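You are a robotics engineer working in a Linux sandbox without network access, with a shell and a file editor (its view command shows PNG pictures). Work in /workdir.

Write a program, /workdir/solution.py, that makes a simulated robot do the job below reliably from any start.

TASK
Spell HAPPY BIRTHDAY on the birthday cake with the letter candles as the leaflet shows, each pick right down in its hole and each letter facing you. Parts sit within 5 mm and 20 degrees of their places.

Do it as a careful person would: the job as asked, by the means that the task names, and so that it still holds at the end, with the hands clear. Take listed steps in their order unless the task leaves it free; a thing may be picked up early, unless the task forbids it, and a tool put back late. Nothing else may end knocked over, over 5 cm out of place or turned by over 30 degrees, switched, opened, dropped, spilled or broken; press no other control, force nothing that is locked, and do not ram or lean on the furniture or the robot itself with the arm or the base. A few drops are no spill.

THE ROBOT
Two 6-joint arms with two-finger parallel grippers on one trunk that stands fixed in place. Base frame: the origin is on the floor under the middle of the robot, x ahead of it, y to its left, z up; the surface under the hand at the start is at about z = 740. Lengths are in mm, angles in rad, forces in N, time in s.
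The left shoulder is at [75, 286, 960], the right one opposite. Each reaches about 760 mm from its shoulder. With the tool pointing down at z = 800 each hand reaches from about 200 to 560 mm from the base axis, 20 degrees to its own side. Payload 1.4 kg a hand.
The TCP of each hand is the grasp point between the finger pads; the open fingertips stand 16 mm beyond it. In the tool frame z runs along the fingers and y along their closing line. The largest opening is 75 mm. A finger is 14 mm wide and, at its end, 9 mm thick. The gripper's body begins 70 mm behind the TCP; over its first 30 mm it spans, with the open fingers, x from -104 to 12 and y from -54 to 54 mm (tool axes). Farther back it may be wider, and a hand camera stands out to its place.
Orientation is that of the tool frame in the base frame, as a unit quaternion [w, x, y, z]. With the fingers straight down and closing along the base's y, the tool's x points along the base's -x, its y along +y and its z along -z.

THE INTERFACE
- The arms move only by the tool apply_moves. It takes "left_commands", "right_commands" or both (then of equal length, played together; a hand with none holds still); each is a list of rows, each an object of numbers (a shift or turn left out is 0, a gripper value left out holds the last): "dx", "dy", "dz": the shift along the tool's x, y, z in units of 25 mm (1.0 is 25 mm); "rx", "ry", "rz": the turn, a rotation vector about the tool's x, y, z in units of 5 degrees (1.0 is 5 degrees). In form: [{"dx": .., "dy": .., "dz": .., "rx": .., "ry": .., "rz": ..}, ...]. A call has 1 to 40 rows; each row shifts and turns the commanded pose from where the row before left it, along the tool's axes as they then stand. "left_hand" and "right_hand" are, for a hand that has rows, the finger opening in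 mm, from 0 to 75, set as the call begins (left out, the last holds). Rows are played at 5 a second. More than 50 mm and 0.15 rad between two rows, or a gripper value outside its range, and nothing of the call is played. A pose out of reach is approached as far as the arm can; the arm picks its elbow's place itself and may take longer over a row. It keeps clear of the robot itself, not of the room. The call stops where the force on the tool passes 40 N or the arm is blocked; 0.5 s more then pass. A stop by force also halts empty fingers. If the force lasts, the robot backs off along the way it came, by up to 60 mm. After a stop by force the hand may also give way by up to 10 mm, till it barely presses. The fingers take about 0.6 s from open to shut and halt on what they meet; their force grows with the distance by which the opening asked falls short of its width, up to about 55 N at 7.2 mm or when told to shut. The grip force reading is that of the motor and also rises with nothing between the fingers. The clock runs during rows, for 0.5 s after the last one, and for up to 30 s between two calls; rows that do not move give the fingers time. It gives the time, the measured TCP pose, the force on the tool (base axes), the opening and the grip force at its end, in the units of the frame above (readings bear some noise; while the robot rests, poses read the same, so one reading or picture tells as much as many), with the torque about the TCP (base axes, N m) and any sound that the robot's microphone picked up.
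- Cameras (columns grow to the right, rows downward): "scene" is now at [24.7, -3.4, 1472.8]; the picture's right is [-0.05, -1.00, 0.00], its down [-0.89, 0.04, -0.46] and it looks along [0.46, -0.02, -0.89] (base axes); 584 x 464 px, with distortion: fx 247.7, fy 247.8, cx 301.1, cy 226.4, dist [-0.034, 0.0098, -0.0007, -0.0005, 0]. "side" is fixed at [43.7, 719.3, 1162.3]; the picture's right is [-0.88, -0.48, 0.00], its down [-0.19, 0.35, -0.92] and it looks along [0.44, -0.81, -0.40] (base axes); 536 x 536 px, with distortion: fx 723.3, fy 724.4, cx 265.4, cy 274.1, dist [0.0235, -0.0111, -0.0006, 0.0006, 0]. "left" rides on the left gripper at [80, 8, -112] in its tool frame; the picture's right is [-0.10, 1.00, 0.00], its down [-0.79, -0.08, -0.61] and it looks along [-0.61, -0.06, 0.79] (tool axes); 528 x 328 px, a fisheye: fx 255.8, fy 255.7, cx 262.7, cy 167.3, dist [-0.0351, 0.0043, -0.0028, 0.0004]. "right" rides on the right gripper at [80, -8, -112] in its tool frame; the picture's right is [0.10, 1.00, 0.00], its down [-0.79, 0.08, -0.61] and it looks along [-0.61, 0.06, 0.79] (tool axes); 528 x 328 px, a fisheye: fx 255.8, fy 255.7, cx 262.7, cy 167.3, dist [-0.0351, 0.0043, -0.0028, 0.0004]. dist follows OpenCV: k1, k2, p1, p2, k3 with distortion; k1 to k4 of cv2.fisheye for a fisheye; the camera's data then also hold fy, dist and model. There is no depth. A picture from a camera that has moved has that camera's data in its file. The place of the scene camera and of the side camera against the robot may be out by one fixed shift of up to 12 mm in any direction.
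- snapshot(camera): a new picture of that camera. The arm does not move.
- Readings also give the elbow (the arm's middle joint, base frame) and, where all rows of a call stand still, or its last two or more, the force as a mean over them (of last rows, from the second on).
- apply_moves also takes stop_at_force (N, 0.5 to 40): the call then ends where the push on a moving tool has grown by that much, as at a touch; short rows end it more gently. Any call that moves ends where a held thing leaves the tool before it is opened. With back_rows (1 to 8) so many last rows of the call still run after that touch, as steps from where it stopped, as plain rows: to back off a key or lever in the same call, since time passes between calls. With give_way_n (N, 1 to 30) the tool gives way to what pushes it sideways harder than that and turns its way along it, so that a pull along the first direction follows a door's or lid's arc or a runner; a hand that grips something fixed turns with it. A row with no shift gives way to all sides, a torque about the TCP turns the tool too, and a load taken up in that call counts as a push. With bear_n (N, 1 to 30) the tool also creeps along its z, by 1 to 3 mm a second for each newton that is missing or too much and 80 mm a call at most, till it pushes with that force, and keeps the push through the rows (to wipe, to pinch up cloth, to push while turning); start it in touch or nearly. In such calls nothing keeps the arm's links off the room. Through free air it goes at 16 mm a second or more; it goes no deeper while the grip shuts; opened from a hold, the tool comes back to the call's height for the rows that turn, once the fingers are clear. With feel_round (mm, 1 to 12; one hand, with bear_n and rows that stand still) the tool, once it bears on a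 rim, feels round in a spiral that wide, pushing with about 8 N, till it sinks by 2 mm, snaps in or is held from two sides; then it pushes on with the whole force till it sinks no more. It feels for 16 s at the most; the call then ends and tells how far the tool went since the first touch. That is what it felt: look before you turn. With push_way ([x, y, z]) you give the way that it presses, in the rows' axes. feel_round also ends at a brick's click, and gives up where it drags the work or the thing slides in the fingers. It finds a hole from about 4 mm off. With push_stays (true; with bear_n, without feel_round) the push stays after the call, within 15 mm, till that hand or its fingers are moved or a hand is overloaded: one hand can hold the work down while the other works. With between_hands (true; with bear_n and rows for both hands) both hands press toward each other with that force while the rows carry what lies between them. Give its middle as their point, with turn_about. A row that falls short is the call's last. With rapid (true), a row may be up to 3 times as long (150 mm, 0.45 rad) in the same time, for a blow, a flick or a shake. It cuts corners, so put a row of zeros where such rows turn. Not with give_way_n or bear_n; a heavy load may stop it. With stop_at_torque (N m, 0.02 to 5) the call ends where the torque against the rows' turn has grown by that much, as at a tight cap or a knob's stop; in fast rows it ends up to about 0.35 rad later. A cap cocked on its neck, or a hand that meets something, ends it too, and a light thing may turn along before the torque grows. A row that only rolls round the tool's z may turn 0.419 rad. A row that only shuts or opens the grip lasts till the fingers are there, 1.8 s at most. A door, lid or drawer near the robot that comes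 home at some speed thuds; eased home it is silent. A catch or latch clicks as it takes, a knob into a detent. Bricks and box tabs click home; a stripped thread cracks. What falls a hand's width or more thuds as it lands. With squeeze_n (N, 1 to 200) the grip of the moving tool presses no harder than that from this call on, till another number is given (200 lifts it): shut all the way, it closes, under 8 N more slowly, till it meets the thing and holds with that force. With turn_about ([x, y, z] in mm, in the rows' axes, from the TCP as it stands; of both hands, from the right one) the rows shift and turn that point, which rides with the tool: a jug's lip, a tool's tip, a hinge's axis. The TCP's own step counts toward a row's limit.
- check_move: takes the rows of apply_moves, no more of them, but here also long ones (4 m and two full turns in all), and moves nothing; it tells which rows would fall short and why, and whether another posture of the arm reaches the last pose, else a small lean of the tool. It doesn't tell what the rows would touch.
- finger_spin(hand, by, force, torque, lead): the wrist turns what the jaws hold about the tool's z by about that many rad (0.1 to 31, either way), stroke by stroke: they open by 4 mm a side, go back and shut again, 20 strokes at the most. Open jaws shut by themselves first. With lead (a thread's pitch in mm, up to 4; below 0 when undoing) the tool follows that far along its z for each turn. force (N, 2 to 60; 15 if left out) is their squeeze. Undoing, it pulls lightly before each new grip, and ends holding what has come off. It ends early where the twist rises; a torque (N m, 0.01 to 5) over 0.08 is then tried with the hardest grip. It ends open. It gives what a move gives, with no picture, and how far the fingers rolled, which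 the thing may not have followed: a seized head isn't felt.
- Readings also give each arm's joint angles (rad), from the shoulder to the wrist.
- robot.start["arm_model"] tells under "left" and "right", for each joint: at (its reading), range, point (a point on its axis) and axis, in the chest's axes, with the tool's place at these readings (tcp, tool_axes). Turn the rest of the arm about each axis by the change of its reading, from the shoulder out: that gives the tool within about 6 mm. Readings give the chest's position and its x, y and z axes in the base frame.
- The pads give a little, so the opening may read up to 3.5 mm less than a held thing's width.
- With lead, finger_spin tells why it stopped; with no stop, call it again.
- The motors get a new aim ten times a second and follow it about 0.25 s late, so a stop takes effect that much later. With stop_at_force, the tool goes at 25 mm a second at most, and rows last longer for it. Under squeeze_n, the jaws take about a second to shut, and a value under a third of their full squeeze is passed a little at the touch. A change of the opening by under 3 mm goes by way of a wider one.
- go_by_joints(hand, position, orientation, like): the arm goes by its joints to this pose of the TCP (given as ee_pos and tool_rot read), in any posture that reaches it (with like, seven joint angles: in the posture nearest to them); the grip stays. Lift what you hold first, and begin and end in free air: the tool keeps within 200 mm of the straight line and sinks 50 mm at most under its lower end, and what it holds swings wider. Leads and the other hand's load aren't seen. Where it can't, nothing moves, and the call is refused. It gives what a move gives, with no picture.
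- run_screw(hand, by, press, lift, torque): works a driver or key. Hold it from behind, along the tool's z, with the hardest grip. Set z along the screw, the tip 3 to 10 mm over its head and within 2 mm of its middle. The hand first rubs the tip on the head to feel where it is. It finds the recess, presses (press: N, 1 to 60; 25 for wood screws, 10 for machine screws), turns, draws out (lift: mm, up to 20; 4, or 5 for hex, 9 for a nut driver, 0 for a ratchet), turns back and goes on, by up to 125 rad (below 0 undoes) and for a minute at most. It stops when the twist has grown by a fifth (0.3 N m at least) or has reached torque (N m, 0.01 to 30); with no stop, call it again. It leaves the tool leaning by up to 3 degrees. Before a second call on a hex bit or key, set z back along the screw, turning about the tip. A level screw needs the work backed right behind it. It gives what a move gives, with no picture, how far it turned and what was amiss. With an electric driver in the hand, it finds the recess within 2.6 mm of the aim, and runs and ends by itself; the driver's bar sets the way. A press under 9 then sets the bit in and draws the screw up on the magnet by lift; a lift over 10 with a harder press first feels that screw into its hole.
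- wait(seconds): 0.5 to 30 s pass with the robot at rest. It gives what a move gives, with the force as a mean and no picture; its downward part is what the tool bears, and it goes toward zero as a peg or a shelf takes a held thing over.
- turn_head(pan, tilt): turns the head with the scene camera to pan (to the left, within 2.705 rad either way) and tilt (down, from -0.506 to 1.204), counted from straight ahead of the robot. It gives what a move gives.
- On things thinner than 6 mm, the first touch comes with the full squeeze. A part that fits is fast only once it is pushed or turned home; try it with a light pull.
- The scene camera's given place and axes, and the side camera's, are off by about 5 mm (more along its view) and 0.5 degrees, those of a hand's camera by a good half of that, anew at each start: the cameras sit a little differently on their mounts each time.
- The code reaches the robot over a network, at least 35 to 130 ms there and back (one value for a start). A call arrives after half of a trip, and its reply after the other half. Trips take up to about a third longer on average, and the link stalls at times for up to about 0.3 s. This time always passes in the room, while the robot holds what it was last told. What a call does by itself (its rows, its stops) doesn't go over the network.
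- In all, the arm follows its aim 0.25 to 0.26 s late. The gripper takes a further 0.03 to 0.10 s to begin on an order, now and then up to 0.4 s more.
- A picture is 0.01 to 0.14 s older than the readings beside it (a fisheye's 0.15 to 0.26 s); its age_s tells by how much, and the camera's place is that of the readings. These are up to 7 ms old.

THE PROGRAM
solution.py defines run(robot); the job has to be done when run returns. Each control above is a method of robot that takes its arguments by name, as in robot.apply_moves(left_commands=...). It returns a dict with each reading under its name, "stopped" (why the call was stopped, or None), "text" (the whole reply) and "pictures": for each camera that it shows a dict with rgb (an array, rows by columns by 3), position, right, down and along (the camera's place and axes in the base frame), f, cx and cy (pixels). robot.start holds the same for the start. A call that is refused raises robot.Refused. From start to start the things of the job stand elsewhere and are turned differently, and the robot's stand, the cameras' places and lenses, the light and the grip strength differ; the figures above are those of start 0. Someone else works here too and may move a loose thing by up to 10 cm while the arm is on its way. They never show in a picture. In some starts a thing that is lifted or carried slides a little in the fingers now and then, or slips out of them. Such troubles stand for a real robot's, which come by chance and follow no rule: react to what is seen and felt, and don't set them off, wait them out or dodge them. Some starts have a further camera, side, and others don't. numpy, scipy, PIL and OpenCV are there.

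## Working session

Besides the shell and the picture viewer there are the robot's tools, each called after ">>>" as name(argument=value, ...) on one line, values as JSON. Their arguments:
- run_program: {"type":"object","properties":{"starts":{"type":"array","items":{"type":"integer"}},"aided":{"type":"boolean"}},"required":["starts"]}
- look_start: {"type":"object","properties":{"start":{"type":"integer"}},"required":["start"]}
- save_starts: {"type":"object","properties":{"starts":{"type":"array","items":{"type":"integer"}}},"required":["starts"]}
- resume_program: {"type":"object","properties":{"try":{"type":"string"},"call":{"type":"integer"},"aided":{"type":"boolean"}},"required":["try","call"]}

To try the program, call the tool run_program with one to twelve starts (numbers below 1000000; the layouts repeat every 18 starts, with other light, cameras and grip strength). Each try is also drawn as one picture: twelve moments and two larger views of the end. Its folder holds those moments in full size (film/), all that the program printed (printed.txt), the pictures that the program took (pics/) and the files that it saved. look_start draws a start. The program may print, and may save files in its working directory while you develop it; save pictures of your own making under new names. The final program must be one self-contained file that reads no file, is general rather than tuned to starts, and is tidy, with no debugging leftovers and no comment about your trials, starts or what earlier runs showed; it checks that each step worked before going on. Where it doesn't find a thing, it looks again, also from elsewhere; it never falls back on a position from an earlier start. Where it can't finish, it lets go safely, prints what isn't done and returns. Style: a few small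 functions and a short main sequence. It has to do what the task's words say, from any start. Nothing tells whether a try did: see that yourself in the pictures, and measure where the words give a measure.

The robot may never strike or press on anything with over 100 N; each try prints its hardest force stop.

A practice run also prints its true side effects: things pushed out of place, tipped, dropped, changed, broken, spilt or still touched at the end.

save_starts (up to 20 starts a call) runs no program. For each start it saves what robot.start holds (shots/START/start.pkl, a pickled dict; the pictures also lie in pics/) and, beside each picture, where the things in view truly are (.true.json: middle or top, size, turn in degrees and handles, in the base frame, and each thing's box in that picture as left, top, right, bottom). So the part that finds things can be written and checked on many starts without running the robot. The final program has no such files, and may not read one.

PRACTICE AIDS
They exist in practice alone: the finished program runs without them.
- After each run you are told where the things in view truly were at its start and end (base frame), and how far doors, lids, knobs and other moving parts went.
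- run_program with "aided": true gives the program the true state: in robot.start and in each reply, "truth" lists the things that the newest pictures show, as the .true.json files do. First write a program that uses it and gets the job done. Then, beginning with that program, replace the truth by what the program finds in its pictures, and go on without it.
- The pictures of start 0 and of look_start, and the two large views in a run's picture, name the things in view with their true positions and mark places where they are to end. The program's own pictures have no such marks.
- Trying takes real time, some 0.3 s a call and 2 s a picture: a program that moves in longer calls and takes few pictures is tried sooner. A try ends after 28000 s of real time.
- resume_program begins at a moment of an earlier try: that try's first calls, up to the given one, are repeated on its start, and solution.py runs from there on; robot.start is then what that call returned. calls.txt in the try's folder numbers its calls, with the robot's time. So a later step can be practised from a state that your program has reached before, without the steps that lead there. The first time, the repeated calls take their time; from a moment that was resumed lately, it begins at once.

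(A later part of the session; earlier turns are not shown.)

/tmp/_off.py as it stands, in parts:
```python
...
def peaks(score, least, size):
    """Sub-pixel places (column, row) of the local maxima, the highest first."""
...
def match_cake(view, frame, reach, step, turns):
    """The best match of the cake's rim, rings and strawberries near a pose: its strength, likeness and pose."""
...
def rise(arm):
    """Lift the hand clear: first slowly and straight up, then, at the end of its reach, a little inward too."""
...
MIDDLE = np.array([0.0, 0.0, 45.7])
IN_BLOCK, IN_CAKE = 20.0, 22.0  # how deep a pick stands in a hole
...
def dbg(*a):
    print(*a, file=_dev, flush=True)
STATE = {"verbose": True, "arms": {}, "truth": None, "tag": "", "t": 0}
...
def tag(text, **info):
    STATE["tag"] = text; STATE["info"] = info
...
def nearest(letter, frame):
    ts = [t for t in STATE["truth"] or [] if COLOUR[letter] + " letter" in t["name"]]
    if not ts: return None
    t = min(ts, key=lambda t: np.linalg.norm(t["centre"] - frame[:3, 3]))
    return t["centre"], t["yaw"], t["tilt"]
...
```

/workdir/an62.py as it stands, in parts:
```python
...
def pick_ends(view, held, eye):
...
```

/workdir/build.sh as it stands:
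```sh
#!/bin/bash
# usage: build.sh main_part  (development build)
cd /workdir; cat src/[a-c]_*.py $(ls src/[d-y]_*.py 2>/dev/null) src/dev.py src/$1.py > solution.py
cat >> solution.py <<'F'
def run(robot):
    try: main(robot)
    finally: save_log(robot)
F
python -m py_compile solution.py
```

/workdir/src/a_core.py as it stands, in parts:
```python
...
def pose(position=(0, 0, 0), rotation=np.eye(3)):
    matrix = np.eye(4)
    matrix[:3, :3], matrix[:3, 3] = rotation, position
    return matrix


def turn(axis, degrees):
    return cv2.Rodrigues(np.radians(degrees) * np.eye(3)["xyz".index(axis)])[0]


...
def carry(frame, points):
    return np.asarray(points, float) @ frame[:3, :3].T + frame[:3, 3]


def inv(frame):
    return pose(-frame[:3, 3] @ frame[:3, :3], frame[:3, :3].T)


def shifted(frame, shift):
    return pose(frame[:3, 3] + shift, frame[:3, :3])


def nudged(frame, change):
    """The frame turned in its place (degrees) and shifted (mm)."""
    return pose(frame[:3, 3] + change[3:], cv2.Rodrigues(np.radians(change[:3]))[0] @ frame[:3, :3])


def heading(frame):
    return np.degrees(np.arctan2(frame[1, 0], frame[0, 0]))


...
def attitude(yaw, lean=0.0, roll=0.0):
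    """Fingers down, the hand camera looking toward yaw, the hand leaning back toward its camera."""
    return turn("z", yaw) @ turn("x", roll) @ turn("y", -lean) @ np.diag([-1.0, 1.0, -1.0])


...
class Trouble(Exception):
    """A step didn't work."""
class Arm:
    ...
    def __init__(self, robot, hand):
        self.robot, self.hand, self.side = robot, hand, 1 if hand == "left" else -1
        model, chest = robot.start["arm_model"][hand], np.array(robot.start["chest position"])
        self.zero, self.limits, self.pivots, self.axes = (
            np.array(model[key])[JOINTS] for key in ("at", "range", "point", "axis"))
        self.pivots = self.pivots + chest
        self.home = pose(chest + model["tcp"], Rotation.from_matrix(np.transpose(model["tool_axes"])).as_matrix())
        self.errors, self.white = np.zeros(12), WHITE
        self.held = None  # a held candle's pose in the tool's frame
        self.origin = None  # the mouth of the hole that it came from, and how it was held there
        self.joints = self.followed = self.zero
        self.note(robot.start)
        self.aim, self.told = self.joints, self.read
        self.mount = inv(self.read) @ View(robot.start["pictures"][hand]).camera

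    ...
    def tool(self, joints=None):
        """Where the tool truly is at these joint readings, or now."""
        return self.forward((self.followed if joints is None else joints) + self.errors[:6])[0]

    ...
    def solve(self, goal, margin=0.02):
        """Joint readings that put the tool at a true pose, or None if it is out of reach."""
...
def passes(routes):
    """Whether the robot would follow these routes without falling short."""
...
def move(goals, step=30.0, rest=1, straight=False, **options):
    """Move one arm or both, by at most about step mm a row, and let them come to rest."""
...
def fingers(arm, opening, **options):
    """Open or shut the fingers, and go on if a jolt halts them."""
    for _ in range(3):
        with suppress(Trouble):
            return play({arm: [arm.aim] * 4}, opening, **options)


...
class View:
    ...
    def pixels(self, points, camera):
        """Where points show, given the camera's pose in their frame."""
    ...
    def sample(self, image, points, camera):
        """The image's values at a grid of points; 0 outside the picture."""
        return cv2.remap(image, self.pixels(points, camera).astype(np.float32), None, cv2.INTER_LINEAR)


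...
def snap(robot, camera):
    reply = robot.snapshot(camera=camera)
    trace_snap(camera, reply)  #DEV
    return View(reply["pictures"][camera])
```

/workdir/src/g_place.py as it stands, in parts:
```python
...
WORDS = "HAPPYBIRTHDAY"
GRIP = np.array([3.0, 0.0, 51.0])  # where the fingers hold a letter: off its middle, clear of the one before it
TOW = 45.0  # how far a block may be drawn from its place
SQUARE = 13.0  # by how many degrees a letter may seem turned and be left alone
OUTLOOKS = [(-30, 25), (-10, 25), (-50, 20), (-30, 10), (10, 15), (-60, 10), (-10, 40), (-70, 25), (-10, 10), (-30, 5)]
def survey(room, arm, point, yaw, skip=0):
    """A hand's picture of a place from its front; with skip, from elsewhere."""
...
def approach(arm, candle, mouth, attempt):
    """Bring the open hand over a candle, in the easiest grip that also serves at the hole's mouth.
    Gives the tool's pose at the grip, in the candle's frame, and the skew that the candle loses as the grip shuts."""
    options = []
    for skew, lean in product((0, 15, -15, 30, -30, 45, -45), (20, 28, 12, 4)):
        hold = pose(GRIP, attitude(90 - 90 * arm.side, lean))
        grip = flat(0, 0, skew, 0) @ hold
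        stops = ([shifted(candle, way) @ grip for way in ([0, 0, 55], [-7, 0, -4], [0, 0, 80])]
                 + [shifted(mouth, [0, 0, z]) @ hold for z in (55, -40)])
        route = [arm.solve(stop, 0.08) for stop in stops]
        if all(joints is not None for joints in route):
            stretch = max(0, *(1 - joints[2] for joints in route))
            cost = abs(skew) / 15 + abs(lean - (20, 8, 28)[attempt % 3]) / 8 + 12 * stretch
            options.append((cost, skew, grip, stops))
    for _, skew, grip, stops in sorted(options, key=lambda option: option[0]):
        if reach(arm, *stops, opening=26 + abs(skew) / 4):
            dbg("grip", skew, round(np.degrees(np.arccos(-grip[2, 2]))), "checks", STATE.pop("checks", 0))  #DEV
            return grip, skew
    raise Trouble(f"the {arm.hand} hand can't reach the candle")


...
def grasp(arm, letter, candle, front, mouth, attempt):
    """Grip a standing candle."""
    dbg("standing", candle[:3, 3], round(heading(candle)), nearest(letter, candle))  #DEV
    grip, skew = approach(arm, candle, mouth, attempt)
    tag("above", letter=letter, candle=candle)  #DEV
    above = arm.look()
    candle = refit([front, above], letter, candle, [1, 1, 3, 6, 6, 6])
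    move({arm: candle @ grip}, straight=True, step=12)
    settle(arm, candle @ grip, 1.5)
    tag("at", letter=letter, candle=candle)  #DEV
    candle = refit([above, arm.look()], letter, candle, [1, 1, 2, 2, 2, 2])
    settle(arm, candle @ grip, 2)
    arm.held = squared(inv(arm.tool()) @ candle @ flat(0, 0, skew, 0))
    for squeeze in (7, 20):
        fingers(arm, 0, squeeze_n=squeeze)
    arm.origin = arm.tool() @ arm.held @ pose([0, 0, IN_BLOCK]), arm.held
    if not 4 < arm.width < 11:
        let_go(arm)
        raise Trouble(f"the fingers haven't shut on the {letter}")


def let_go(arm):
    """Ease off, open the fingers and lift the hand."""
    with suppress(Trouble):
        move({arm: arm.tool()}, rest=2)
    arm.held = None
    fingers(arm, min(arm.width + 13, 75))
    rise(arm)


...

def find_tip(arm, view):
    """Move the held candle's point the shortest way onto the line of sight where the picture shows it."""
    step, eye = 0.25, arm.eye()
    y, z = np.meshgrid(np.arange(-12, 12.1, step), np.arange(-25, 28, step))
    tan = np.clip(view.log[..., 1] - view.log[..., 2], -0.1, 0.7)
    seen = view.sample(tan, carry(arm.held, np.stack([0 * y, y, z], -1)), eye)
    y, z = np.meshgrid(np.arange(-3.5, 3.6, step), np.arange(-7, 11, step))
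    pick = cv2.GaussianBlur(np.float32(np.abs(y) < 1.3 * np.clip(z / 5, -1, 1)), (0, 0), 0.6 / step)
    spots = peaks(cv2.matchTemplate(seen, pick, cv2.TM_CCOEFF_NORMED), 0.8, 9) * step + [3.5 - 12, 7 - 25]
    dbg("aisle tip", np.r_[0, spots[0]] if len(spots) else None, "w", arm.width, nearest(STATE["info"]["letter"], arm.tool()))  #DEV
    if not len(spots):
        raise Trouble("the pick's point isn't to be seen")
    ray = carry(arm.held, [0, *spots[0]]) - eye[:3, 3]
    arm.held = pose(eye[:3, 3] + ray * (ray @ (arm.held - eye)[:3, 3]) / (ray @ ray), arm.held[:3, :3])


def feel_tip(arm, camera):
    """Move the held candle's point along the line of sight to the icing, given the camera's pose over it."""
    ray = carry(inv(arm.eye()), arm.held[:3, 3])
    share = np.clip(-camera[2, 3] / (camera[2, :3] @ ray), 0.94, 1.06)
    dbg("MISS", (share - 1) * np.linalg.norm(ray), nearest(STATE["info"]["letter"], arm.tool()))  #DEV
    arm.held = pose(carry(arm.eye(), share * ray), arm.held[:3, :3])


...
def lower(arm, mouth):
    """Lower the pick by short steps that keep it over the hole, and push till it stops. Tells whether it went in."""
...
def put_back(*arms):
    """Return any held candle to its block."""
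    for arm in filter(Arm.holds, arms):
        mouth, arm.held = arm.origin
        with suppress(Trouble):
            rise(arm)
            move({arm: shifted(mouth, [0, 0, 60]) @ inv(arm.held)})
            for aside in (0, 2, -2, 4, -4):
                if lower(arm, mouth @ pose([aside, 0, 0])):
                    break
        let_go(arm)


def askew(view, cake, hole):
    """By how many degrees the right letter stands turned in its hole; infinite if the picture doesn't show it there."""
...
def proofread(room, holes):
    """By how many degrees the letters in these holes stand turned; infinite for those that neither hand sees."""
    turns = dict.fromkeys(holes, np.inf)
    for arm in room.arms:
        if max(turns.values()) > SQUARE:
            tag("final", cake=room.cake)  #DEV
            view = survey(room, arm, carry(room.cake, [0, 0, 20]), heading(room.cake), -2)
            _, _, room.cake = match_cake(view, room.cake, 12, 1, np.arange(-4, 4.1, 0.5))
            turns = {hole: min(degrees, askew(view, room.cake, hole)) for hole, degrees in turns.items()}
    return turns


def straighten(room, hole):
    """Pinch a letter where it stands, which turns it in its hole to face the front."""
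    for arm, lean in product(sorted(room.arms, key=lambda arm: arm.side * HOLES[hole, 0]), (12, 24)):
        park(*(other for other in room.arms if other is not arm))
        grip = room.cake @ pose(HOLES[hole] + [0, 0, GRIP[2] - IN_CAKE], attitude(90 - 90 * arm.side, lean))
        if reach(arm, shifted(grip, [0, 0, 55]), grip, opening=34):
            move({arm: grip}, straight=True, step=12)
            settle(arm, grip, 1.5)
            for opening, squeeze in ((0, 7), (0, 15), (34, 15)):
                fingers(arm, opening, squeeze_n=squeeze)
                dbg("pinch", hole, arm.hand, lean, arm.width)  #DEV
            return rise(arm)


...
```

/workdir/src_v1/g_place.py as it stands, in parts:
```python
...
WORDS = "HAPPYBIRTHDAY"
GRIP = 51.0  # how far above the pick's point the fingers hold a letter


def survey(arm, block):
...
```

```bash
cd /workdir && python - <<'P'
def sub(f, a, b):
    s = open(f).read(); assert s.count(a) == 1, (f, a, s.count(a)); open(f, "w").write(s.replace(a, b))
G="src/g_place.py"
s=open(G).read()
a=s.index("def find_tip("); b=s.index("def feel_tip(")
s=s[:a]+'''def pick_ends(arm, view):
    """The pixels of the held pick's point and of where it goes out of sight behind the letter's foot."""
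    step = 0.25
    y, z = np.meshgrid(np.arange(-12, 12.1, step), np.arange(-45, 50, step))
    plane = carry(arm.held, np.stack([0 * y, y, z], -1))
    seen = view.sample(np.clip(view.log[..., 1] - view.log[..., 2], -0.1, 0.7), plane, arm.eye())
    y, z = np.meshgrid(np.arange(-3.5, 3.6, step), np.arange(-7, 11, step))
    pick = cv2.GaussianBlur(np.float32(np.abs(y) < 1.3 * np.clip(z / 5, -1, 1)), (0, 0), 0.6 / step)
    spots = peaks(cv2.matchTemplate(seen, pick, cv2.TM_CCOEFF_NORMED), 0.8, 9)
    if not len(spots):
        raise Trouble("the pick's point isn't to be seen")
    column, row = np.rint(spots[0] + np.array([3.5, 7]) / step).astype(int)
    shaft = seen[row + 24:, column - 14:column + 15]
    ridge = shaft[:, 11:18].mean(1) - shaft[:, [0, -1]].mean(1)
    dbg("aisle tip", np.array([0, column * step - 12, row * step - 45]), "w", arm.width, nearest(STATE["info"]["letter"], arm.tool()))  #DEV
    return view.pixels(plane[[row, row + 24 + np.argmax(ridge < ridge[0] / 2)], column], arm.eye())


def find_tip(arm, view):
    """Fit the held candle's pose to a picture of its pick, allowing for a slide or a tilt in the fingers."""
    ends, eye = pick_ends(arm, view), arm.eye()
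    foot = [10 * np.sign((inv(arm.held) @ eye)[0, 3]), 0, 30]

    def moved(change):
        return arm.held @ nudged(pose(MIDDLE), np.r_[0, change, 0][[0, 1, 0, 2, 3, 4]]) @ pose(-MIDDLE)

    def misses(change):
        gaps = view.pixels(carry(moved(change), [[0, 0, 0], foot]), eye) - ends
        return np.r_[gaps[0] / 0.3, gaps[1, 1] / 0.7, np.arcsinh(change / [3, 2, 3, 1.5])]

    change = least_squares(misses, np.zeros(4)).x
    dbg("held", change)  #DEV
    arm.held = moved(change)


'''+s[b:]
open(G,"w").write(s)
sub(G, """        return arm.held @ nudged(pose(MIDDLE), np.r_[0, change, 0][[0, 1, 0, 2, 3, 4]]) @ pose(-MIDDLE)
""", """        return arm.held @ pose(MIDDLE + change[:3], turn("y", change[3])) @ pose(-MIDDLE)
""")
sub(G, "np.arcsinh(change / [3, 2, 3, 1.5])]", "change[:2] / [2, 3], np.arcsinh(change[2:] / [1.5, 3])]")
sub(G, """GRIP = np.array([3.0, 0.0, 51.0])  # where the fingers hold a letter: off its middle, clear of the one before it
""", """GRIP = 51.0  # how far above the pick's point the fingers hold a letter
ASIDE = {1: 0.0, -1: 3.0}  # how far to its right, so that the slanting fingertips clear the letter before it
""")
sub(G, "hold = pose(GRIP, attitude(", "hold = pose([ASIDE[arm.side], 0, GRIP], attitude(")
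sub(G, "GRIP[2] - IN_CAKE", "GRIP - IN_CAKE")
sub(G, """        mouth, arm.held = arm.origin
        with suppress(Trouble):
            rise(arm)
            move({arm: shifted(mouth, [0, 0, 60]) @ inv(arm.held)})
            for aside in (0, 2, -2, 4, -4):
                if lower(arm, mouth @ pose([aside, 0, 0])):""", """        with suppress(Trouble):
            rise(arm)
            move({arm: shifted(arm.origin, [0, 0, 60]) @ inv(arm.held)})
            for aside in (0, 2, -2, 4, -4):
                if lower(arm, arm.origin @ pose([aside, 0, 0])):""")
sub(G, "arm.origin = arm.tool() @ arm.held @ pose([0, 0, IN_BLOCK]), arm.held", "arm.origin = arm.tool() @ arm.held @ pose([0, 0, IN_BLOCK])")
sub("src/a_core.py", "# the mouth of the hole that it came from, and how it was held there", "# the mouth of the hole that it came from")
sub(G, '''    turns = dict.fromkeys(holes, np.inf)
    for arm in room.arms:
        if max(turns.values()) > SQUARE:
            tag("final", cake=room.cake)  #DEV
            view = survey(room, arm, carry(room.cake, [0, 0, 20]), heading(room.cake), -2)
            _, _, room.cake = match_cake(view, room.cake, 12, 1, np.arange(-4, 4.1, 0.5))
            turns = {hole: min(degrees, askew(view, room.cake, hole)) for hole, degrees in turns.items()}
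    return turns
''', '''    turns = []
    for arm in room.arms:
        tag("final", cake=room.cake)  #DEV
        view = survey(room, arm, carry(room.cake, [0, 0, 20]), heading(room.cake), -2)
        _, _, room.cake = match_cake(view, room.cake, 12, 1, np.arange(-4, 4.1, 0.5))
        turns.append([askew(view, room.cake, hole) for hole in holes])
    return {hole: np.mean(both) if max(both) < np.inf else min(both) for hole, *both in zip(holes, *turns)}
''')
sub(G, "SQUARE = 13.0", "SQUARE = 12.0")
P
cat > src/exp12.py <<'F'
# stress: the candle is truly gripped too high and at a slant, while the program believes in the usual grip
def report(room, hole, trouble):
    print(hole, WORDS[hole], str(trouble)[:90]); dbg('TROUBLE', trouble, [(a.tool()[:3, 3], a.width) for a in room.arms])
_rng = np.random.default_rng(int(_time.time()))
_approach, _grasp, _fetch = approach, grasp, fetch
def approach(arm, candle, mouth, attempt):
    grip, skew = _approach(arm, candle, mouth, attempt)
    STATE['slide'] = np.eye(4)
    if STATE.get('fetching') and _rng.random() < 0.7:
        dz, tilt, dx = _rng.uniform(4, 15), _rng.uniform(-10, 10), _rng.uniform(-2, 2)
        slide = pose([dx, 0, GRIP + dz], turn('y', tilt)) @ pose([0, 0, -GRIP])
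        if arm.solve(candle @ slide @ grip, 0.08) is not None and passes({arm: [arm.solve(shifted(candle @ slide @ grip, [0, 0, z])) if arm.solve(shifted(candle @ slide @ grip, [0, 0, z])) is not None else arm.aim for z in (0, 60)]}):
            STATE['slide'] = slide; dbg('SLIDE', round(dx, 1), round(dz), round(tilt))
    return STATE['slide'] @ grip, skew
def grasp(arm, *rest):
    _grasp(arm, *rest); arm.held = arm.held @ STATE['slide']
def fetch(*args):
    STATE['fetching'] = True
    try: return _fetch(*args)
    finally: STATE['fetching'] = False
job = run
def main(robot):
    STATE['verbose']=False
    job(robot); tag('scene'); snap(robot,'scene')
F
./build.sh exp12
```

```text
(no output)
```

>>> run_program(starts=[218,48,103], aided=true)

```text
start 218: the program ran to its end; ended at 1098 s after 767 calls; force stops 0; side effects: none; picture: runs/028_start218/film.png
truly, at the start (base frame, mm): birthday cake middle [471.0, 18.0, 785.0], turned 79.0 degrees; red letter candle middle [505.0, -304.0, 779.0], turned -88.0 degrees; yellow letter candle middle [452.0, 281.0, 779.0], turned -81.0 degrees; blue letter candle middle [514.0, 343.0, 779.0], turned -81.0 degrees; blue letter candle middle [574.0, -274.0, 779.0], turned -88.0 degrees; green letter candle middle [444.0, 332.0, 779.0], turned -81.0 degrees; orange letter candle middle [523.0, 292.0, 779.0], turned -81.0 degrees; purple letter candle middle [509.0, -407.0, 779.0], turned -88.0 degrees; teal letter candle middle [437.0, 384.0, 779.0], turned -81.0 degrees; pink letter candle middle [578.0, -378.0, 779.0], turned -88.0 degrees; red letter candle middle [505.0, 394.0, 779.0], turned -81.0 degrees; brown letter candle middle [503.0, -251.0, 779.0], turned -88.0 degrees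; yellow letter candle middle [576.0, -326.0, 779.0], turned -88.0 degrees; green letter candle middle [507.0, -355.0, 779.0], turned -88.0 degrees; pale candle block middle [494.0, 339.0, 755.0], turned -81.0 degrees; dark candle block middle [556.0, -327.0, 755.0], turned -88.0 degrees
truly, at the end (base frame, mm): birthday cake middle [404.0, -12.0, 785.0], turned -91.0 degrees; red letter candle middle [374.0, -25.0, 807.0], turned -91.0 degrees; yellow letter candle middle [431.0, 14.0, 807.0], turned -91.0 degrees; blue letter candle middle [430.0, -12.0, 807.0], turned -91.0 degrees; blue letter candle middle [430.0, -38.0, 807.0], turned -90.0 degrees; green letter candle middle [430.0, -65.0, 807.0], turned -91.0 degrees; orange letter candle middle [375.0, 81.0, 807.0], turned -90.0 degrees; purple letter candle middle [374.0, 54.0, 807.0], turned -90.0 degrees; teal letter candle middle [374.0, 29.0, 807.0], turned -91.0 degrees; pink letter candle middle [374.0, 1.0, 807.0], turned -91.0 degrees; red letter candle middle [431.0, 40.0, 807.0], turned -91.0 degrees; brown letter candle middle [373.0, -51.0, 807.0], turned -91.0 degrees; yellow letter candle middle [373.0, -79.0, 807.0], turned -90.0 degrees; green letter candle middle [372.0, -105.0, 807.0], turned -91.0 degrees; pale candle block middle [494.0, 339.0, 755.0], turned -81.0 degrees; dark candle block middle [531.0, -323.0, 755.0], turned -85.0 degrees
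The cake reads HAPPY BIRTHDAY.

start 48: the program ran to its end; ended at 872 s after 648 calls; force stops 0; side effects: none; picture: runs/028_start48/film.png
truly, at the start (base frame, mm): birthday cake middle [380.0, 91.0, 785.0], turned -92.0 degrees; red letter candle middle [446.0, -152.0, 779.0], turned -96.0 degrees; yellow letter candle middle [397.0, 319.0, 779.0], turned -62.0 degrees; blue letter candle middle [435.0, 398.0, 779.0], turned -62.0 degrees; blue letter candle middle [519.0, -132.0, 779.0], turned -96.0 degrees; green letter candle middle [373.0, 365.0, 779.0], turned -62.0 degrees; orange letter candle middle [460.0, 352.0, 779.0], turned -62.0 degrees; purple letter candle middle [435.0, -254.0, 779.0], turned -96.0 degrees; teal letter candle middle [349.0, 411.0, 779.0], turned -62.0 degrees; pink letter candle middle [507.0, -236.0, 779.0], turned -96.0 degrees; red letter candle middle [410.0, 444.0, 779.0], turned -62.0 degrees; brown letter candle middle [453.0, -99.0, 779.0], turned -96.0 degrees; yellow letter candle middle [513.0, -184.0, 779.0], turned -96.0 degrees; green letter candle middle [441.0, -202.0, 779.0], turned -96.0 degrees; pale candle block middle [418.0, 388.0, 755.0], turned -62.0 degrees; dark candle block middle [494.0, -182.0, 755.0], turned -96.0 degrees
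truly, at the end (base frame, mm): birthday cake middle [380.0, 91.0, 785.0], turned -92.0 degrees; red letter candle middle [350.0, 78.0, 807.0], turned -92.0 degrees; yellow letter candle middle [408.0, 118.0, 807.0], turned -91.0 degrees; blue letter candle middle [407.0, 91.0, 807.0], turned -92.0 degrees; blue letter candle middle [406.0, 64.0, 807.0], turned -92.0 degrees; green letter candle middle [405.0, 38.0, 807.0], turned -92.0 degrees; orange letter candle middle [353.0, 186.0, 807.0], turned -92.0 degrees; purple letter candle middle [353.0, 158.0, 807.0], turned -92.0 degrees; teal letter candle middle [351.0, 133.0, 807.0], turned -92.0 degrees; pink letter candle middle [349.0, 106.0, 807.0], turned -92.0 degrees; red letter candle middle [409.0, 144.0, 807.0], turned -92.0 degrees; brown letter candle middle [349.0, 52.0, 807.0], turned -92.0 degrees; yellow letter candle middle [347.0, 25.0, 807.0], turned -93.0 degrees; green letter candle middle [347.0, -1.0, 807.0], turned -92.0 degrees; pale candle block middle [418.0, 388.0, 755.0], turned -62.0 degrees
The cake reads HAPPY BIRTHDAY.

start 103: the program ran to its end; ended at 927 s after 639 calls; force stops 0; side effects: none; picture: runs/028_start103/film.png
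truly, at the start (base frame, mm): birthday cake middle [346.0, 74.0, 785.0], turned 161.0 degrees; red letter candle middle [365.0, -310.0, 779.0], turned -53.0 degrees; yellow letter candle middle [240.0, 349.0, 779.0], turned -107.0 degrees; blue letter candle middle [323.0, 378.0, 779.0], turned -107.0 degrees; blue letter candle middle [405.0, -246.0, 779.0], turned -53.0 degrees; green letter candle middle [255.0, 399.0, 779.0], turned -107.0 degrees; orange letter candle middle [308.0, 328.0, 779.0], turned -107.0 degrees; purple letter candle middle [427.0, -392.0, 779.0], turned -53.0 degrees; teal letter candle middle [271.0, 448.0, 779.0], turned -107.0 degrees; pink letter candle middle [468.0, -329.0, 779.0], turned -53.0 degrees; red letter candle middle [338.0, 427.0, 779.0], turned -107.0 degrees; brown letter candle middle [334.0, -267.0, 779.0], turned -53.0 degrees; yellow letter candle middle [436.0, -288.0, 779.0], turned -53.0 degrees; green letter candle middle [396.0, -351.0, 779.0], turned -53.0 degrees; dark candle block middle [421.0, -300.0, 755.0], turned -53.0 degrees; pale candle block middle [304.0, 383.0, 755.0], turned -107.0 degrees
truly, at the end (base frame, mm): birthday cake middle [382.0, 16.0, 785.0], turned -94.0 degrees; red letter candle middle [351.0, 4.0, 807.0], turned -93.0 degrees; yellow letter candle middle [410.0, 41.0, 807.0], turned -94.0 degrees; blue letter candle middle [409.0, 15.0, 807.0], turned -94.0 degrees; blue letter candle middle [406.0, -11.0, 807.0], turned -94.0 degrees; green letter candle middle [404.0, -39.0, 807.0], turned -93.0 degrees; orange letter candle middle [359.0, 111.0, 807.0], turned -94.0 degrees; purple letter candle middle [357.0, 83.0, 807.0], turned -93.0 degrees; teal letter candle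 middle [355.0, 58.0, 807.0], turned -94.0 degrees; pink letter candle middle [354.0, 31.0, 807.0], turned -92.0 degrees; red letter candle middle [412.0, 68.0, 807.0], turned -94.0 degrees; brown letter candle middle [349.0, -21.0, 807.0], turned -94.0 degrees; yellow letter candle middle [347.0, -49.0, 807.0], turned -94.0 degrees; green letter candle middle [346.0, -74.0, 807.0], turned -91.0 degrees; pale candle block middle [303.0, 383.0, 755.0], turned -107.0 degrees; dark candle block middle [421.0, -300.0, 755.0], turned -53.0 degrees
The cake reads HAPPY BIRTHDAY.
```

```bash
cd /workdir && python - <<'P'
import glob,re
for f in sorted(glob.glob('runs/028*/dev.txt')):
    out=[]
    for part in open(f).read().split('===== ')[1:]:
        s=re.search(r'SLIDE (.*)',part); h=re.search(r'held \[(.*)\]',part)
        v=[float(x) for x in h[1].split()]
        out.append(f"{part[:4].split()[1]}({s[1] if s else ''}>{v[0]:.0f} {v[2]:.0f} {v[3]:.0f})"+'m'*part.count('MISS')+'P'*(part.count('pinch')//3))
    print(f[5:17],*out)
P
```

```text
028_start103 H(>2 2 4) A(>1 1 -1) P(-0.3 8 -3>-2 -6 2) P(>-1 1 -3) Y(1.2 8 -10>-2 -7 10) B(-2.0 7 8>-1 -0 -8)m I(>-1 1 -1) R(>-1 -1 -0) T(-1.4 6 -9>2 -2 7) H(-0.3 6 -1>2 -2 2) D(>-1 1 -3) A(1.0 10 -9>1 -1 5)m Y(>-1 3 -4)
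028_start218 H(>1 0 -0) A(>1 0 -0) P(-0.3 8 -3>-2 -3 2) P(-1.2 4 4>2 -2 -9) Y(1.2 8 -10>-1 -9 10) B(-2.0 7 8>0 0 -8)m I(>-0 0 -4) R(>1 0 -0) T(-1.4 6 -9>1 -4 6) H(-0.3 6 -1>2 -3 -2) D(>-2 2 2) A(1.0 10 -9>1 -2 7)m Y(-1.9 15 6>1 -15 -10)
028_start48/ H(-1.2 9 10>-2 -3 -9)m A(0.5 6 10>-1 -1 -10)m P(>1 1 -1) P(1.3 6 -7>0 -0 3) Y(>1 0 -1) B(>2 2 -0) I(0.0 7 -7>1 -4 5)m R(0.7 5 -2>-2 -1 2) T(>-1 2 -3) H(0.2 13 -8>1 -8 8)m D(>-1 2 -3) A(-1.5 14 -3>1 -10 0) Y(1.0 8 -6>1 -1 4)m
```

```bash
cd /workdir && cat mkfinal.sh && ./mkfinal.sh && wc solution.py
```

```text
#!/bin/bash
# final build: the a..g parts without the development lines
cd /workdir
python - <<'P'
import glob, re
text = "".join(l for f in sorted(glob.glob("src/[a-g]_*.py")) for l in open(f) if not l.rstrip().endswith("#DEV"))
text = re.sub(r"\n{4,}", "\n\n\n", text).rstrip() + "\n"
open("solution.py", "w").write(text)
P
python -m py_compile solution.py
grep -nE "dbg|STATE|trace_|tag\(|#DEV|nearest\(|truth" solution.py
awk 'length > 120 {print FILENAME": "FNR": "length}' solution.py
wc -l solution.py
1235 solution.py
 1235  7590 58389 solution.py
```

```bash
cd /workdir && sed -n 1,420p solution.py
```

```text
from contextlib import suppress
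from functools import cached_property
from itertools import product

import cv2
import numpy as np
from scipy import ndimage
from scipy.optimize import least_squares
from scipy.spatial.transform import Rotation

JOINTS = [0, 1, 3, 4, 5, 6]
PLAY = np.radians([0.14, 0, 0, 0, 0, 0])
WHITE = np.float32([1.07, 1, 0.9])
STIFFNESS = np.array([80e3, 80e3, 80e3, 10e3, 10e3, 10e3])  # N mm a radian


# ---------------------------------------------------------------- poses (4 x 4 matrices, mm)

def pose(position=(0, 0, 0), rotation=np.eye(3)):
    matrix = np.eye(4)
    matrix[:3, :3], matrix[:3, 3] = rotation, position
    return matrix


def turn(axis, degrees):
    return cv2.Rodrigues(np.radians(degrees) * np.eye(3)["xyz".index(axis)])[0]


def rotvec(rotation):
    return Rotation.from_matrix(rotation[:3, :3]).as_rotvec()


def carry(frame, points):
    return np.asarray(points, float) @ frame[:3, :3].T + frame[:3, 3]


def inv(frame):
    return pose(-frame[:3, 3] @ frame[:3, :3], frame[:3, :3].T)


def shifted(frame, shift):
    return pose(frame[:3, 3] + shift, frame[:3, :3])


def nudged(frame, change):
    """The frame turned in its place (degrees) and shifted (mm)."""
    return pose(frame[:3, 3] + change[3:], cv2.Rodrigues(np.radians(change[:3]))[0] @ frame[:3, :3])


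def heading(frame):
    return np.degrees(np.arctan2(frame[1, 0], frame[0, 0]))


def wrap(degrees):
    return (degrees + 180) % 360 - 180


def attitude(yaw, lean=0.0, roll=0.0):
    """Fingers down, the hand camera looking toward yaw, the hand leaning back toward its camera."""
    return turn("z", yaw) @ turn("x", roll) @ turn("y", -lean) @ np.diag([-1.0, 1.0, -1.0])


def blend(first, last, share):
    swing = cv2.Rodrigues(rotvec(inv(first) @ last) * share)[0]
    return pose(first[:3, 3] + share * (last[:3, 3] - first[:3, 3]), first[:3, :3] @ swing)


def eased(count):
    share = np.arange(1, count + 1) / count
    return (share + (1 - np.cos(np.pi * share)) / 2) / 2


# ---------------------------------------------------------------- arms

class Trouble(Exception):
    """A step didn't work."""


class Arm:
    """An arm whose joints and camera read wrong by constant errors, which calibration finds."""

    def __init__(self, robot, hand):
        self.robot, self.hand, self.side = robot, hand, 1 if hand == "left" else -1
        model, chest = robot.start["arm_model"][hand], np.array(robot.start["chest position"])
        self.zero, self.limits, self.pivots, self.axes = (
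            np.array(model[key])[JOINTS] for key in ("at", "range", "point", "axis"))
        self.pivots = self.pivots + chest
        self.home = pose(chest + model["tcp"], Rotation.from_matrix(np.transpose(model["tool_axes"])).as_matrix())
        self.errors, self.white = np.zeros(12), WHITE
        self.held = None  # a held candle's pose in the tool's frame
        self.origin = None  # the mouth of the hole that it came from
        self.joints = self.followed = self.zero
        self.note(robot.start)
        self.aim, self.told = self.joints, self.read
        self.mount = inv(self.read) @ View(robot.start["pictures"][hand]).camera

    def note(self, reply):
        w, x, y, z = reply[self.hand + "_tool_rot"]
        self.read = pose(reply[self.hand + "_ee_pos"], Rotation.from_quat([x, y, z, w]).as_matrix())
        self.joints = np.array(reply[self.hand + "_joint angles"])[JOINTS]
        self.followed = np.clip(self.followed, self.joints - PLAY, self.joints + PLAY)
        self.width = reply[self.hand + "_width"]

    def forward(self, angles):
        """The tool's pose and its Jacobian at these true joint angles."""
        frame, axes, pivots = np.eye(4), [], []
        for axis, pivot, angle in zip(self.axes, self.pivots, angles - self.zero):
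            axes.append(frame[:3, :3] @ axis)
            pivots.append(carry(frame, pivot))
            swing = cv2.Rodrigues(axis * angle)[0]
            frame = frame @ pose(pivot - swing @ pivot, swing)
        frame = frame @ self.home
        return frame, np.vstack([np.cross(axes, frame[:3, 3] - pivots).T, np.transpose(axes)])

    def tool(self, joints=None):
        """Where the tool truly is at these joint readings, or now."""
        return self.forward((self.followed if joints is None else joints) + self.errors[:6])[0]

    def eye(self):
        """The hand camera's pose in the tool's frame."""
        return nudged(self.mount, self.errors[6:])

    def solve(self, goal, margin=0.02):
        """Joint readings that put the tool at a true pose, or None if it is out of reach."""
        low, high = self.limits[:, 0] + margin, self.limits[:, 1] - margin
        low[2] = max(low[2], 0.2 + margin)
        toward = goal[:2, 3] - self.pivots[0, :2]
        bearing = np.arctan2(toward[1], toward[0])
        roll = np.radians(wrap(heading(goal) + 180 - np.degrees(bearing)))
        joints = np.clip([-self.side * bearing, 0.6, 1.4, 1.0, 1.57, self.side * roll], low, high)
        weight = np.array([1, 1, 1, 200, 200, 200.0])
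        for _ in range(25):
            frame, jacobian = self.forward(joints + self.errors[:6])
            error = np.r_[goal[:3, 3] - frame[:3, 3], rotvec(goal @ inv(frame))] * weight
            if np.linalg.norm(error) < 0.1:
                return joints
            jacobian = jacobian * weight[:, None]
            step = np.linalg.solve(jacobian.T @ jacobian + 25 * np.eye(6), jacobian.T @ error)
            joints = np.clip(joints + step * min(1, 0.4 / np.abs(step).max()), low, high)
        return None

    def angles(self, goal):
        joints = self.solve(goal, 0.0)
        if joints is None:
            raise Trouble(f"the {self.hand} hand can't reach {goal[:3, 3].round()}")
        return joints

    def pressing(self, joints, force):
        """The command that keeps the soft arm at these joint readings while the tool pushes with this force."""
        return joints + force @ self.forward(joints)[1][:3] / STIFFNESS

    def route(self, goal, shares, straight):
        """Joint readings on the way to the goal: in a straight line, or with all joints turning evenly."""
        if straight:
            return [self.angles(blend(self.tool(self.aim), goal, share)) for share in shares]
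        return list(self.aim + np.outer(shares, self.angles(goal) - self.aim))

    def rows(self, route):
        path = [self.told] + [self.forward(joints)[0] for joints in route]
        steps = [inv(first) @ last for first, last in zip(path, path[1:])]
        return [dict(zip(("dx", "dy", "dz", "rx", "ry", "rz"), [*step[:3, 3] / 25, *np.degrees(rotvec(step)) / 5]))
                for step in steps]

    def holds(self):
        return self.held is not None and self.width > 4

    def relearn(self):
        """In free air the command is where the arm is, whatever became of it in a move that was cut short."""
        self.aim, self.told = self.joints, self.read

    def look(self):
        """A picture from the hand at rest, with the camera's true pose."""
        reply = self.robot.wait(seconds=0.5)
        self.note(reply)
        view = snap(self.robot, self.hand)
        view.camera, view.white = self.tool() @ self.eye(), self.white
        return view


def play(routes, opening=None, **options):
    """Lead the arms along their lists of joint readings."""
    if opening is not None:
        options.update({arm.hand + "_hand": opening for arm in routes})
    for first in range(0, max(map(len, routes.values())), 40):
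        rows = {arm.hand + "_commands": arm.rows(route[first:first + 40]) for arm, route in routes.items()}
        reply = next(iter(routes)).robot.apply_moves(**rows, **options)
        halted = bool(reply["stopped"]) or "short by" in reply["text"]
        for arm in routes:
            arm.note(reply)
            arm.aim = routes[arm][first:first + 40][-1]
            arm.told = arm.forward(arm.aim)[0]
            if halted:
                arm.relearn()
        if halted:
            raise Trouble(f"a move was cut short ({reply['stopped'] or 'out of reach'})")


def passes(routes):
    """Whether the robot would follow these routes without falling short."""
    rows = {}
    for arm, route in routes.items():
        legs = np.linspace([arm.aim] + route[:-1], route, min(40 // len(route), 6) + 1, axis=1)[:, 1:]
        rows[arm.hand + "_commands"] = arm.rows(legs.reshape(-1, 6))
    text = next(iter(routes)).robot.check_move(**rows)["text"]
    return "short by" not in text


def strides(arm, route, step):
    """The longest leg of a route, counted in rows of at most step mm."""
    path = [arm.forward(joints)[0] for joints in route]
    legs = [inv(first) @ last for first, last in zip(path, path[1:])]
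    return max(max(np.linalg.norm(leg[:3, 3]) / step, np.linalg.norm(rotvec(leg)) / 0.13) for leg in legs)


def move(goals, step=30.0, rest=1, straight=False, **options):
    """Move one arm or both, by at most about step mm a row, and let them come to rest."""
    count = 1
    while True:
        routes = {arm: arm.route(goal, eased(count), straight) for arm, goal in goals.items()}
        excess = max(strides(arm, [arm.aim] + route, step) for arm, route in routes.items())
        if excess <= 1:
            return play({arm: route + route[-1:] * rest for arm, route in routes.items()}, **options)
        count = int(np.ceil(count * excess))


def reach(arm, goal, *beyond, **options):
    """Go to a pose, if need be by a detour round the body, provided that the arm can go on to those beyond."""
    now = arm.tool(arm.aim)
    ahead = pose(np.maximum(now[:3, 3], [320, -np.inf, 940]), now[:3, :3])
    aside = pose([350, 300 * arm.side, 960], attitude(-45 * arm.side, 10))
    for stops in ([goal], [ahead, goal], [ahead, aside, goal]):
        route = [arm.solve(stop, 0.05) for stop in (*stops, *beyond)]
        if all(joints is not None for joints in route) and passes({arm: route}):
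            for stop in stops:
                move({arm: stop}, **options)
            return True
    return False


def fingers(arm, opening, **options):
    """Open or shut the fingers, and go on if a jolt halts them."""
    for _ in range(3):
        with suppress(Trouble):
            return play({arm: [arm.aim] * 4}, opening, **options)


def steer(arm, error, **options):
    """Shift the command by the tool's error, whatever the lag between the two."""
    move({arm: shifted(arm.tool(arm.aim), error)}, straight=True, **options)


def settle(arm, goal, within=1.0):
    """Work the soft arm onto a pose near by."""
    for _ in range(4):
        if np.linalg.norm(goal[:3, 3] - arm.tool()[:3, 3]) < within:
            break
        move({arm: arm.tool(arm.aim + 0.8 * (arm.angles(goal) - arm.followed))})


# ---------------------------------------------------------------- cameras

class View:
    """A picture and the pose of its camera."""

    def __init__(self, picture):
        self.rgb, self.fisheye = np.asarray(picture["rgb"]), picture["model"] == "fisheye"
        self.focal = np.array([picture["f"], picture["fy"]])
        self.centre = np.array([picture["cx"], picture["cy"]])
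        self.dist = np.array(picture["dist"], float)
        axes = np.transpose([picture["right"], picture["down"], picture["along"]])
        self.camera = pose(picture["position"], Rotation.from_matrix(axes).as_matrix())
        self.log = np.log(self.rgb.astype(np.float32) + 10)
        self.white, self.backdrops = WHITE, ON_CAKE + WOODS

    @cached_property
    def tints(self):
        return tints(self)

    def pixels(self, points, camera):
        """Where points show, given the camera's pose in their frame."""
        x, y, z = np.moveaxis(carry(inv(camera), points), -1, 0)
        k = self.dist
        if self.fisheye:
            radius = np.hypot(x, y) + 1e-9
            angle = np.arctan2(radius, z)
            scale = angle * np.polyval([*k[::-1], 1], np.minimum(angle, 1.3) ** 2) / radius
            return np.stack([x * scale, y * scale], -1) * self.focal + self.centre
        x, y = x / np.maximum(z, 1), y / np.maximum(z, 1)
        r2 = np.minimum(x * x + y * y, 4)
        scale = np.polyval([k[4], k[1], k[0], 1], r2)
        return np.stack([x * scale + 2 * k[2] * x * y + k[3] * (r2 + 2 * x * x),
                         y * scale + 2 * k[3] * x * y + k[2] * (r2 + 2 * y * y)], -1) * self.focal + self.centre

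    def rays(self, pixels, camera):
        undistort = cv2.fisheye.undistortPoints if self.fisheye else cv2.undistortPoints
        flat = ((np.reshape(pixels, (-1, 1, 2)) - self.centre) / self.focal).astype(float)
        rays = np.c_[undistort(flat, np.eye(3), self.dist).reshape(-1, 2), np.ones(len(flat))]
        return rays / np.linalg.norm(rays, axis=1, keepdims=True) @ camera[:3, :3].T

    def on_level(self, pixels, camera, z):
        rays = self.rays(pixels, camera)
        return camera[:3, 3] + rays * (z - camera[2, 3]) / rays[:, 2:]

    def sample(self, image, points, camera):
        """The image's values at a grid of points; 0 outside the picture."""
        return cv2.remap(image, self.pixels(points, camera).astype(np.float32), None, cv2.INTER_LINEAR)


def grid(half_x, half_y, step, z=0.0):
    x, y = np.meshgrid(np.arange(-half_x, half_x + step / 2, step), np.arange(-half_y, half_y + step / 2, step))
    return np.stack([x, y, np.full_like(x, z, float)], -1)


def snap(robot, camera):
    reply = robot.snapshot(camera=camera)
    return View(reply["pictures"][camera])


# ---------------------------------------------------------------- finding the cake
# The cake's frame: x along the writing, y toward the strawberries, z up from the icing.

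TABLE, BLOCK_TOP, ICING, CLEAR = 740.0, 770.0, 800.0, 905.0
BOARD = np.array([135.0, 85.0])
HOLES = np.array([[26 * (i - 2), 28, 0] for i in range(5)] + [[26 * (i - 3.5), -28, 0] for i in range(8)], float)


def flat(x, y, degrees, z=ICING):
    return pose([x, y, z], turn("z", degrees))


def peaks(score, least, size):
    """Sub-pixel places (column, row) of the local maxima, the highest first."""
    rows, columns = np.nonzero(((score == ndimage.maximum_filter(score, size)) & (score > least))[1:-1, 1:-1])
    found = []
    for r, c in sorted(zip(rows + 1, columns + 1), key=lambda at: -score[at]):
        lines = score[r, c - 1:c + 2], score[r - 1:r + 2, c]
        found.append([c, r] + np.array([(a - b) / (2 * (a + b - 2 * m) - 1e-9) for a, m, b in lines]))
    return np.reshape(found, (-1, 2))


def cake_pattern(points, lean):
    """How pink the cake's top is at these points, seen from a direction that leans so."""
    edge = np.max(np.abs(points[..., :2] - [0, 1.4]) - [115.6, 66.8], -1)
    pink = 0.5 * np.exp(-(edge / 4.5) ** 2)
    for hole in HOLES:
        pink += 0.4 * np.exp(-np.sum((points - hole) ** 2, -1) / 36)
    for x in (-92, 92):
        pink += 0.8 * (np.linalg.norm(points[..., :2] - [x, 41] - 12 * lean, axis=-1) < 13)
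    return pink.astype(np.float32), edge < 10


def match_cake(view, frame, reach, step, turns):
    """The best match of the cake's rim, rings and strawberries near a pose: its strength, likeness and pose."""
    pinkness = np.clip(view.log @ np.float32([1, -2, 1]), -0.3, 0.8)
    seen = view.sample(pinkness, carry(frame, grid(144 + reach, 144 + reach, step)), view.camera)
    ray = (frame[:3, 3] - view.camera[:3, 3]) @ frame[:3, :3]
    patch, found = grid(144, 144, step), []
    for degrees in turns:
        spin = turn("z", degrees)
        pattern, mask = cake_pattern(patch @ spin, (ray @ spin)[:2] / max(-ray[2], 1))
        kernel = (pattern - pattern[mask].mean()) * mask
        score = cv2.matchTemplate(seen, kernel / np.sum(kernel ** 2), cv2.TM_CCORR)
        r, c = np.unravel_index(score.argmax(), score.shape)
        likeness = np.corrcoef(seen[r:r + len(mask), c:c + len(mask)][mask], pattern[mask])[0, 1]
        found.append((score[r, c], likeness, frame @ flat(c * step - reach, r * step - reach, degrees, 0)))
    return max(found, key=lambda fit: fit[0])


def spot_cake(view):
    """The cake's pose, or None if it isn't in this view."""
    _, _, rough = match_cake(view, flat(420, 0, 0), 216, 4, range(0, 360, 4))
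    _, likeness, cake = match_cake(view, rough, 9, 1.5, np.arange(-4, 4.1, 0.5))
    return cake if likeness > 0.4 else None


def check_cake(view, cake):
    """Make sure that the cake matches about as well at this pose as anywhere round it."""
    here = match_cake(view, cake, 9, 1.5, (-2, 0, 2))[0]
    if here < 0.8 * match_cake(view, cake, 120, 3, range(-45, 46, 3))[0]:
        raise Trouble("the cake has moved")


def ring_pixels(view, camera):
    """The middles of the red rings in full view, sharp or blurred, given the camera's pose in the cake's frame."""
    step, half = 0.75, np.array([165.0, 105.0])
    red = view.sample(view.log[..., 0] - view.log[..., 1], grid(*half, step), camera)
    radius, scores = np.linalg.norm(grid(10.5, 10.5, step), axis=-1), []
    for width in (1.9, 3.6):
        ring = np.exp(-((radius - 4.4) / width) ** 2).astype(np.float32)
        contrast = cv2.matchTemplate(red, ring, cv2.TM_CCOEFF) / (ring.var() * ring.size)
        scores.append(cv2.matchTemplate(red, ring, cv2.TM_CCOEFF_NORMED) * (contrast > 0.12))
    spots = peaks(np.max(scores, 0), 0.83, 11) * step + 10.5 - half
    return view.pixels(np.c_[spots, np.zeros(len(spots))], camera)


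def fit_rings(view, guess, rings, holes, spread, gate):
    """The camera's pose in the cake's frame that puts the rings on the holes, and the holes that agree."""
    change = np.zeros(6)
    if not len(rings) or not len(holes):
        return guess, holes[:0]
    for gate in (gate, gate, 2.5):
        gaps = np.linalg.norm(view.on_level(rings, nudged(guess, change), 0)[:, None] - holes, axis=2)
        near = gaps.min(1) < gate
        matched, spots = holes[gaps.argmin(1)[near]], rings[near]
        fit = least_squares(lambda c: np.r_[(view.pixels(matched, nudged(guess, c)) - spots).ravel() / 0.2, c / spread],
                            change, loss="soft_l1")
        change = fit.x
    return nudged(guess, change), matched[np.linalg.norm(fit.fun[:-6].reshape(-1, 2), axis=1) < 3]


def likely_shifts(spots):
    """A few distinct shifts that put many of these spots on holes."""
    shifts = (HOLES[:, None] - spots).reshape(-1, 3)
    votes = np.exp(-np.sum((shifts[:, None] - shifts) ** 2, 2) / 50).sum(1)
    found = []
    for shift in shifts[np.argsort(-votes)]:
        if np.linalg.norm(shift) < 70 and all(np.linalg.norm(shift - other) > 7 for other in found):
            found.append(shift)
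    return found[:4]
```

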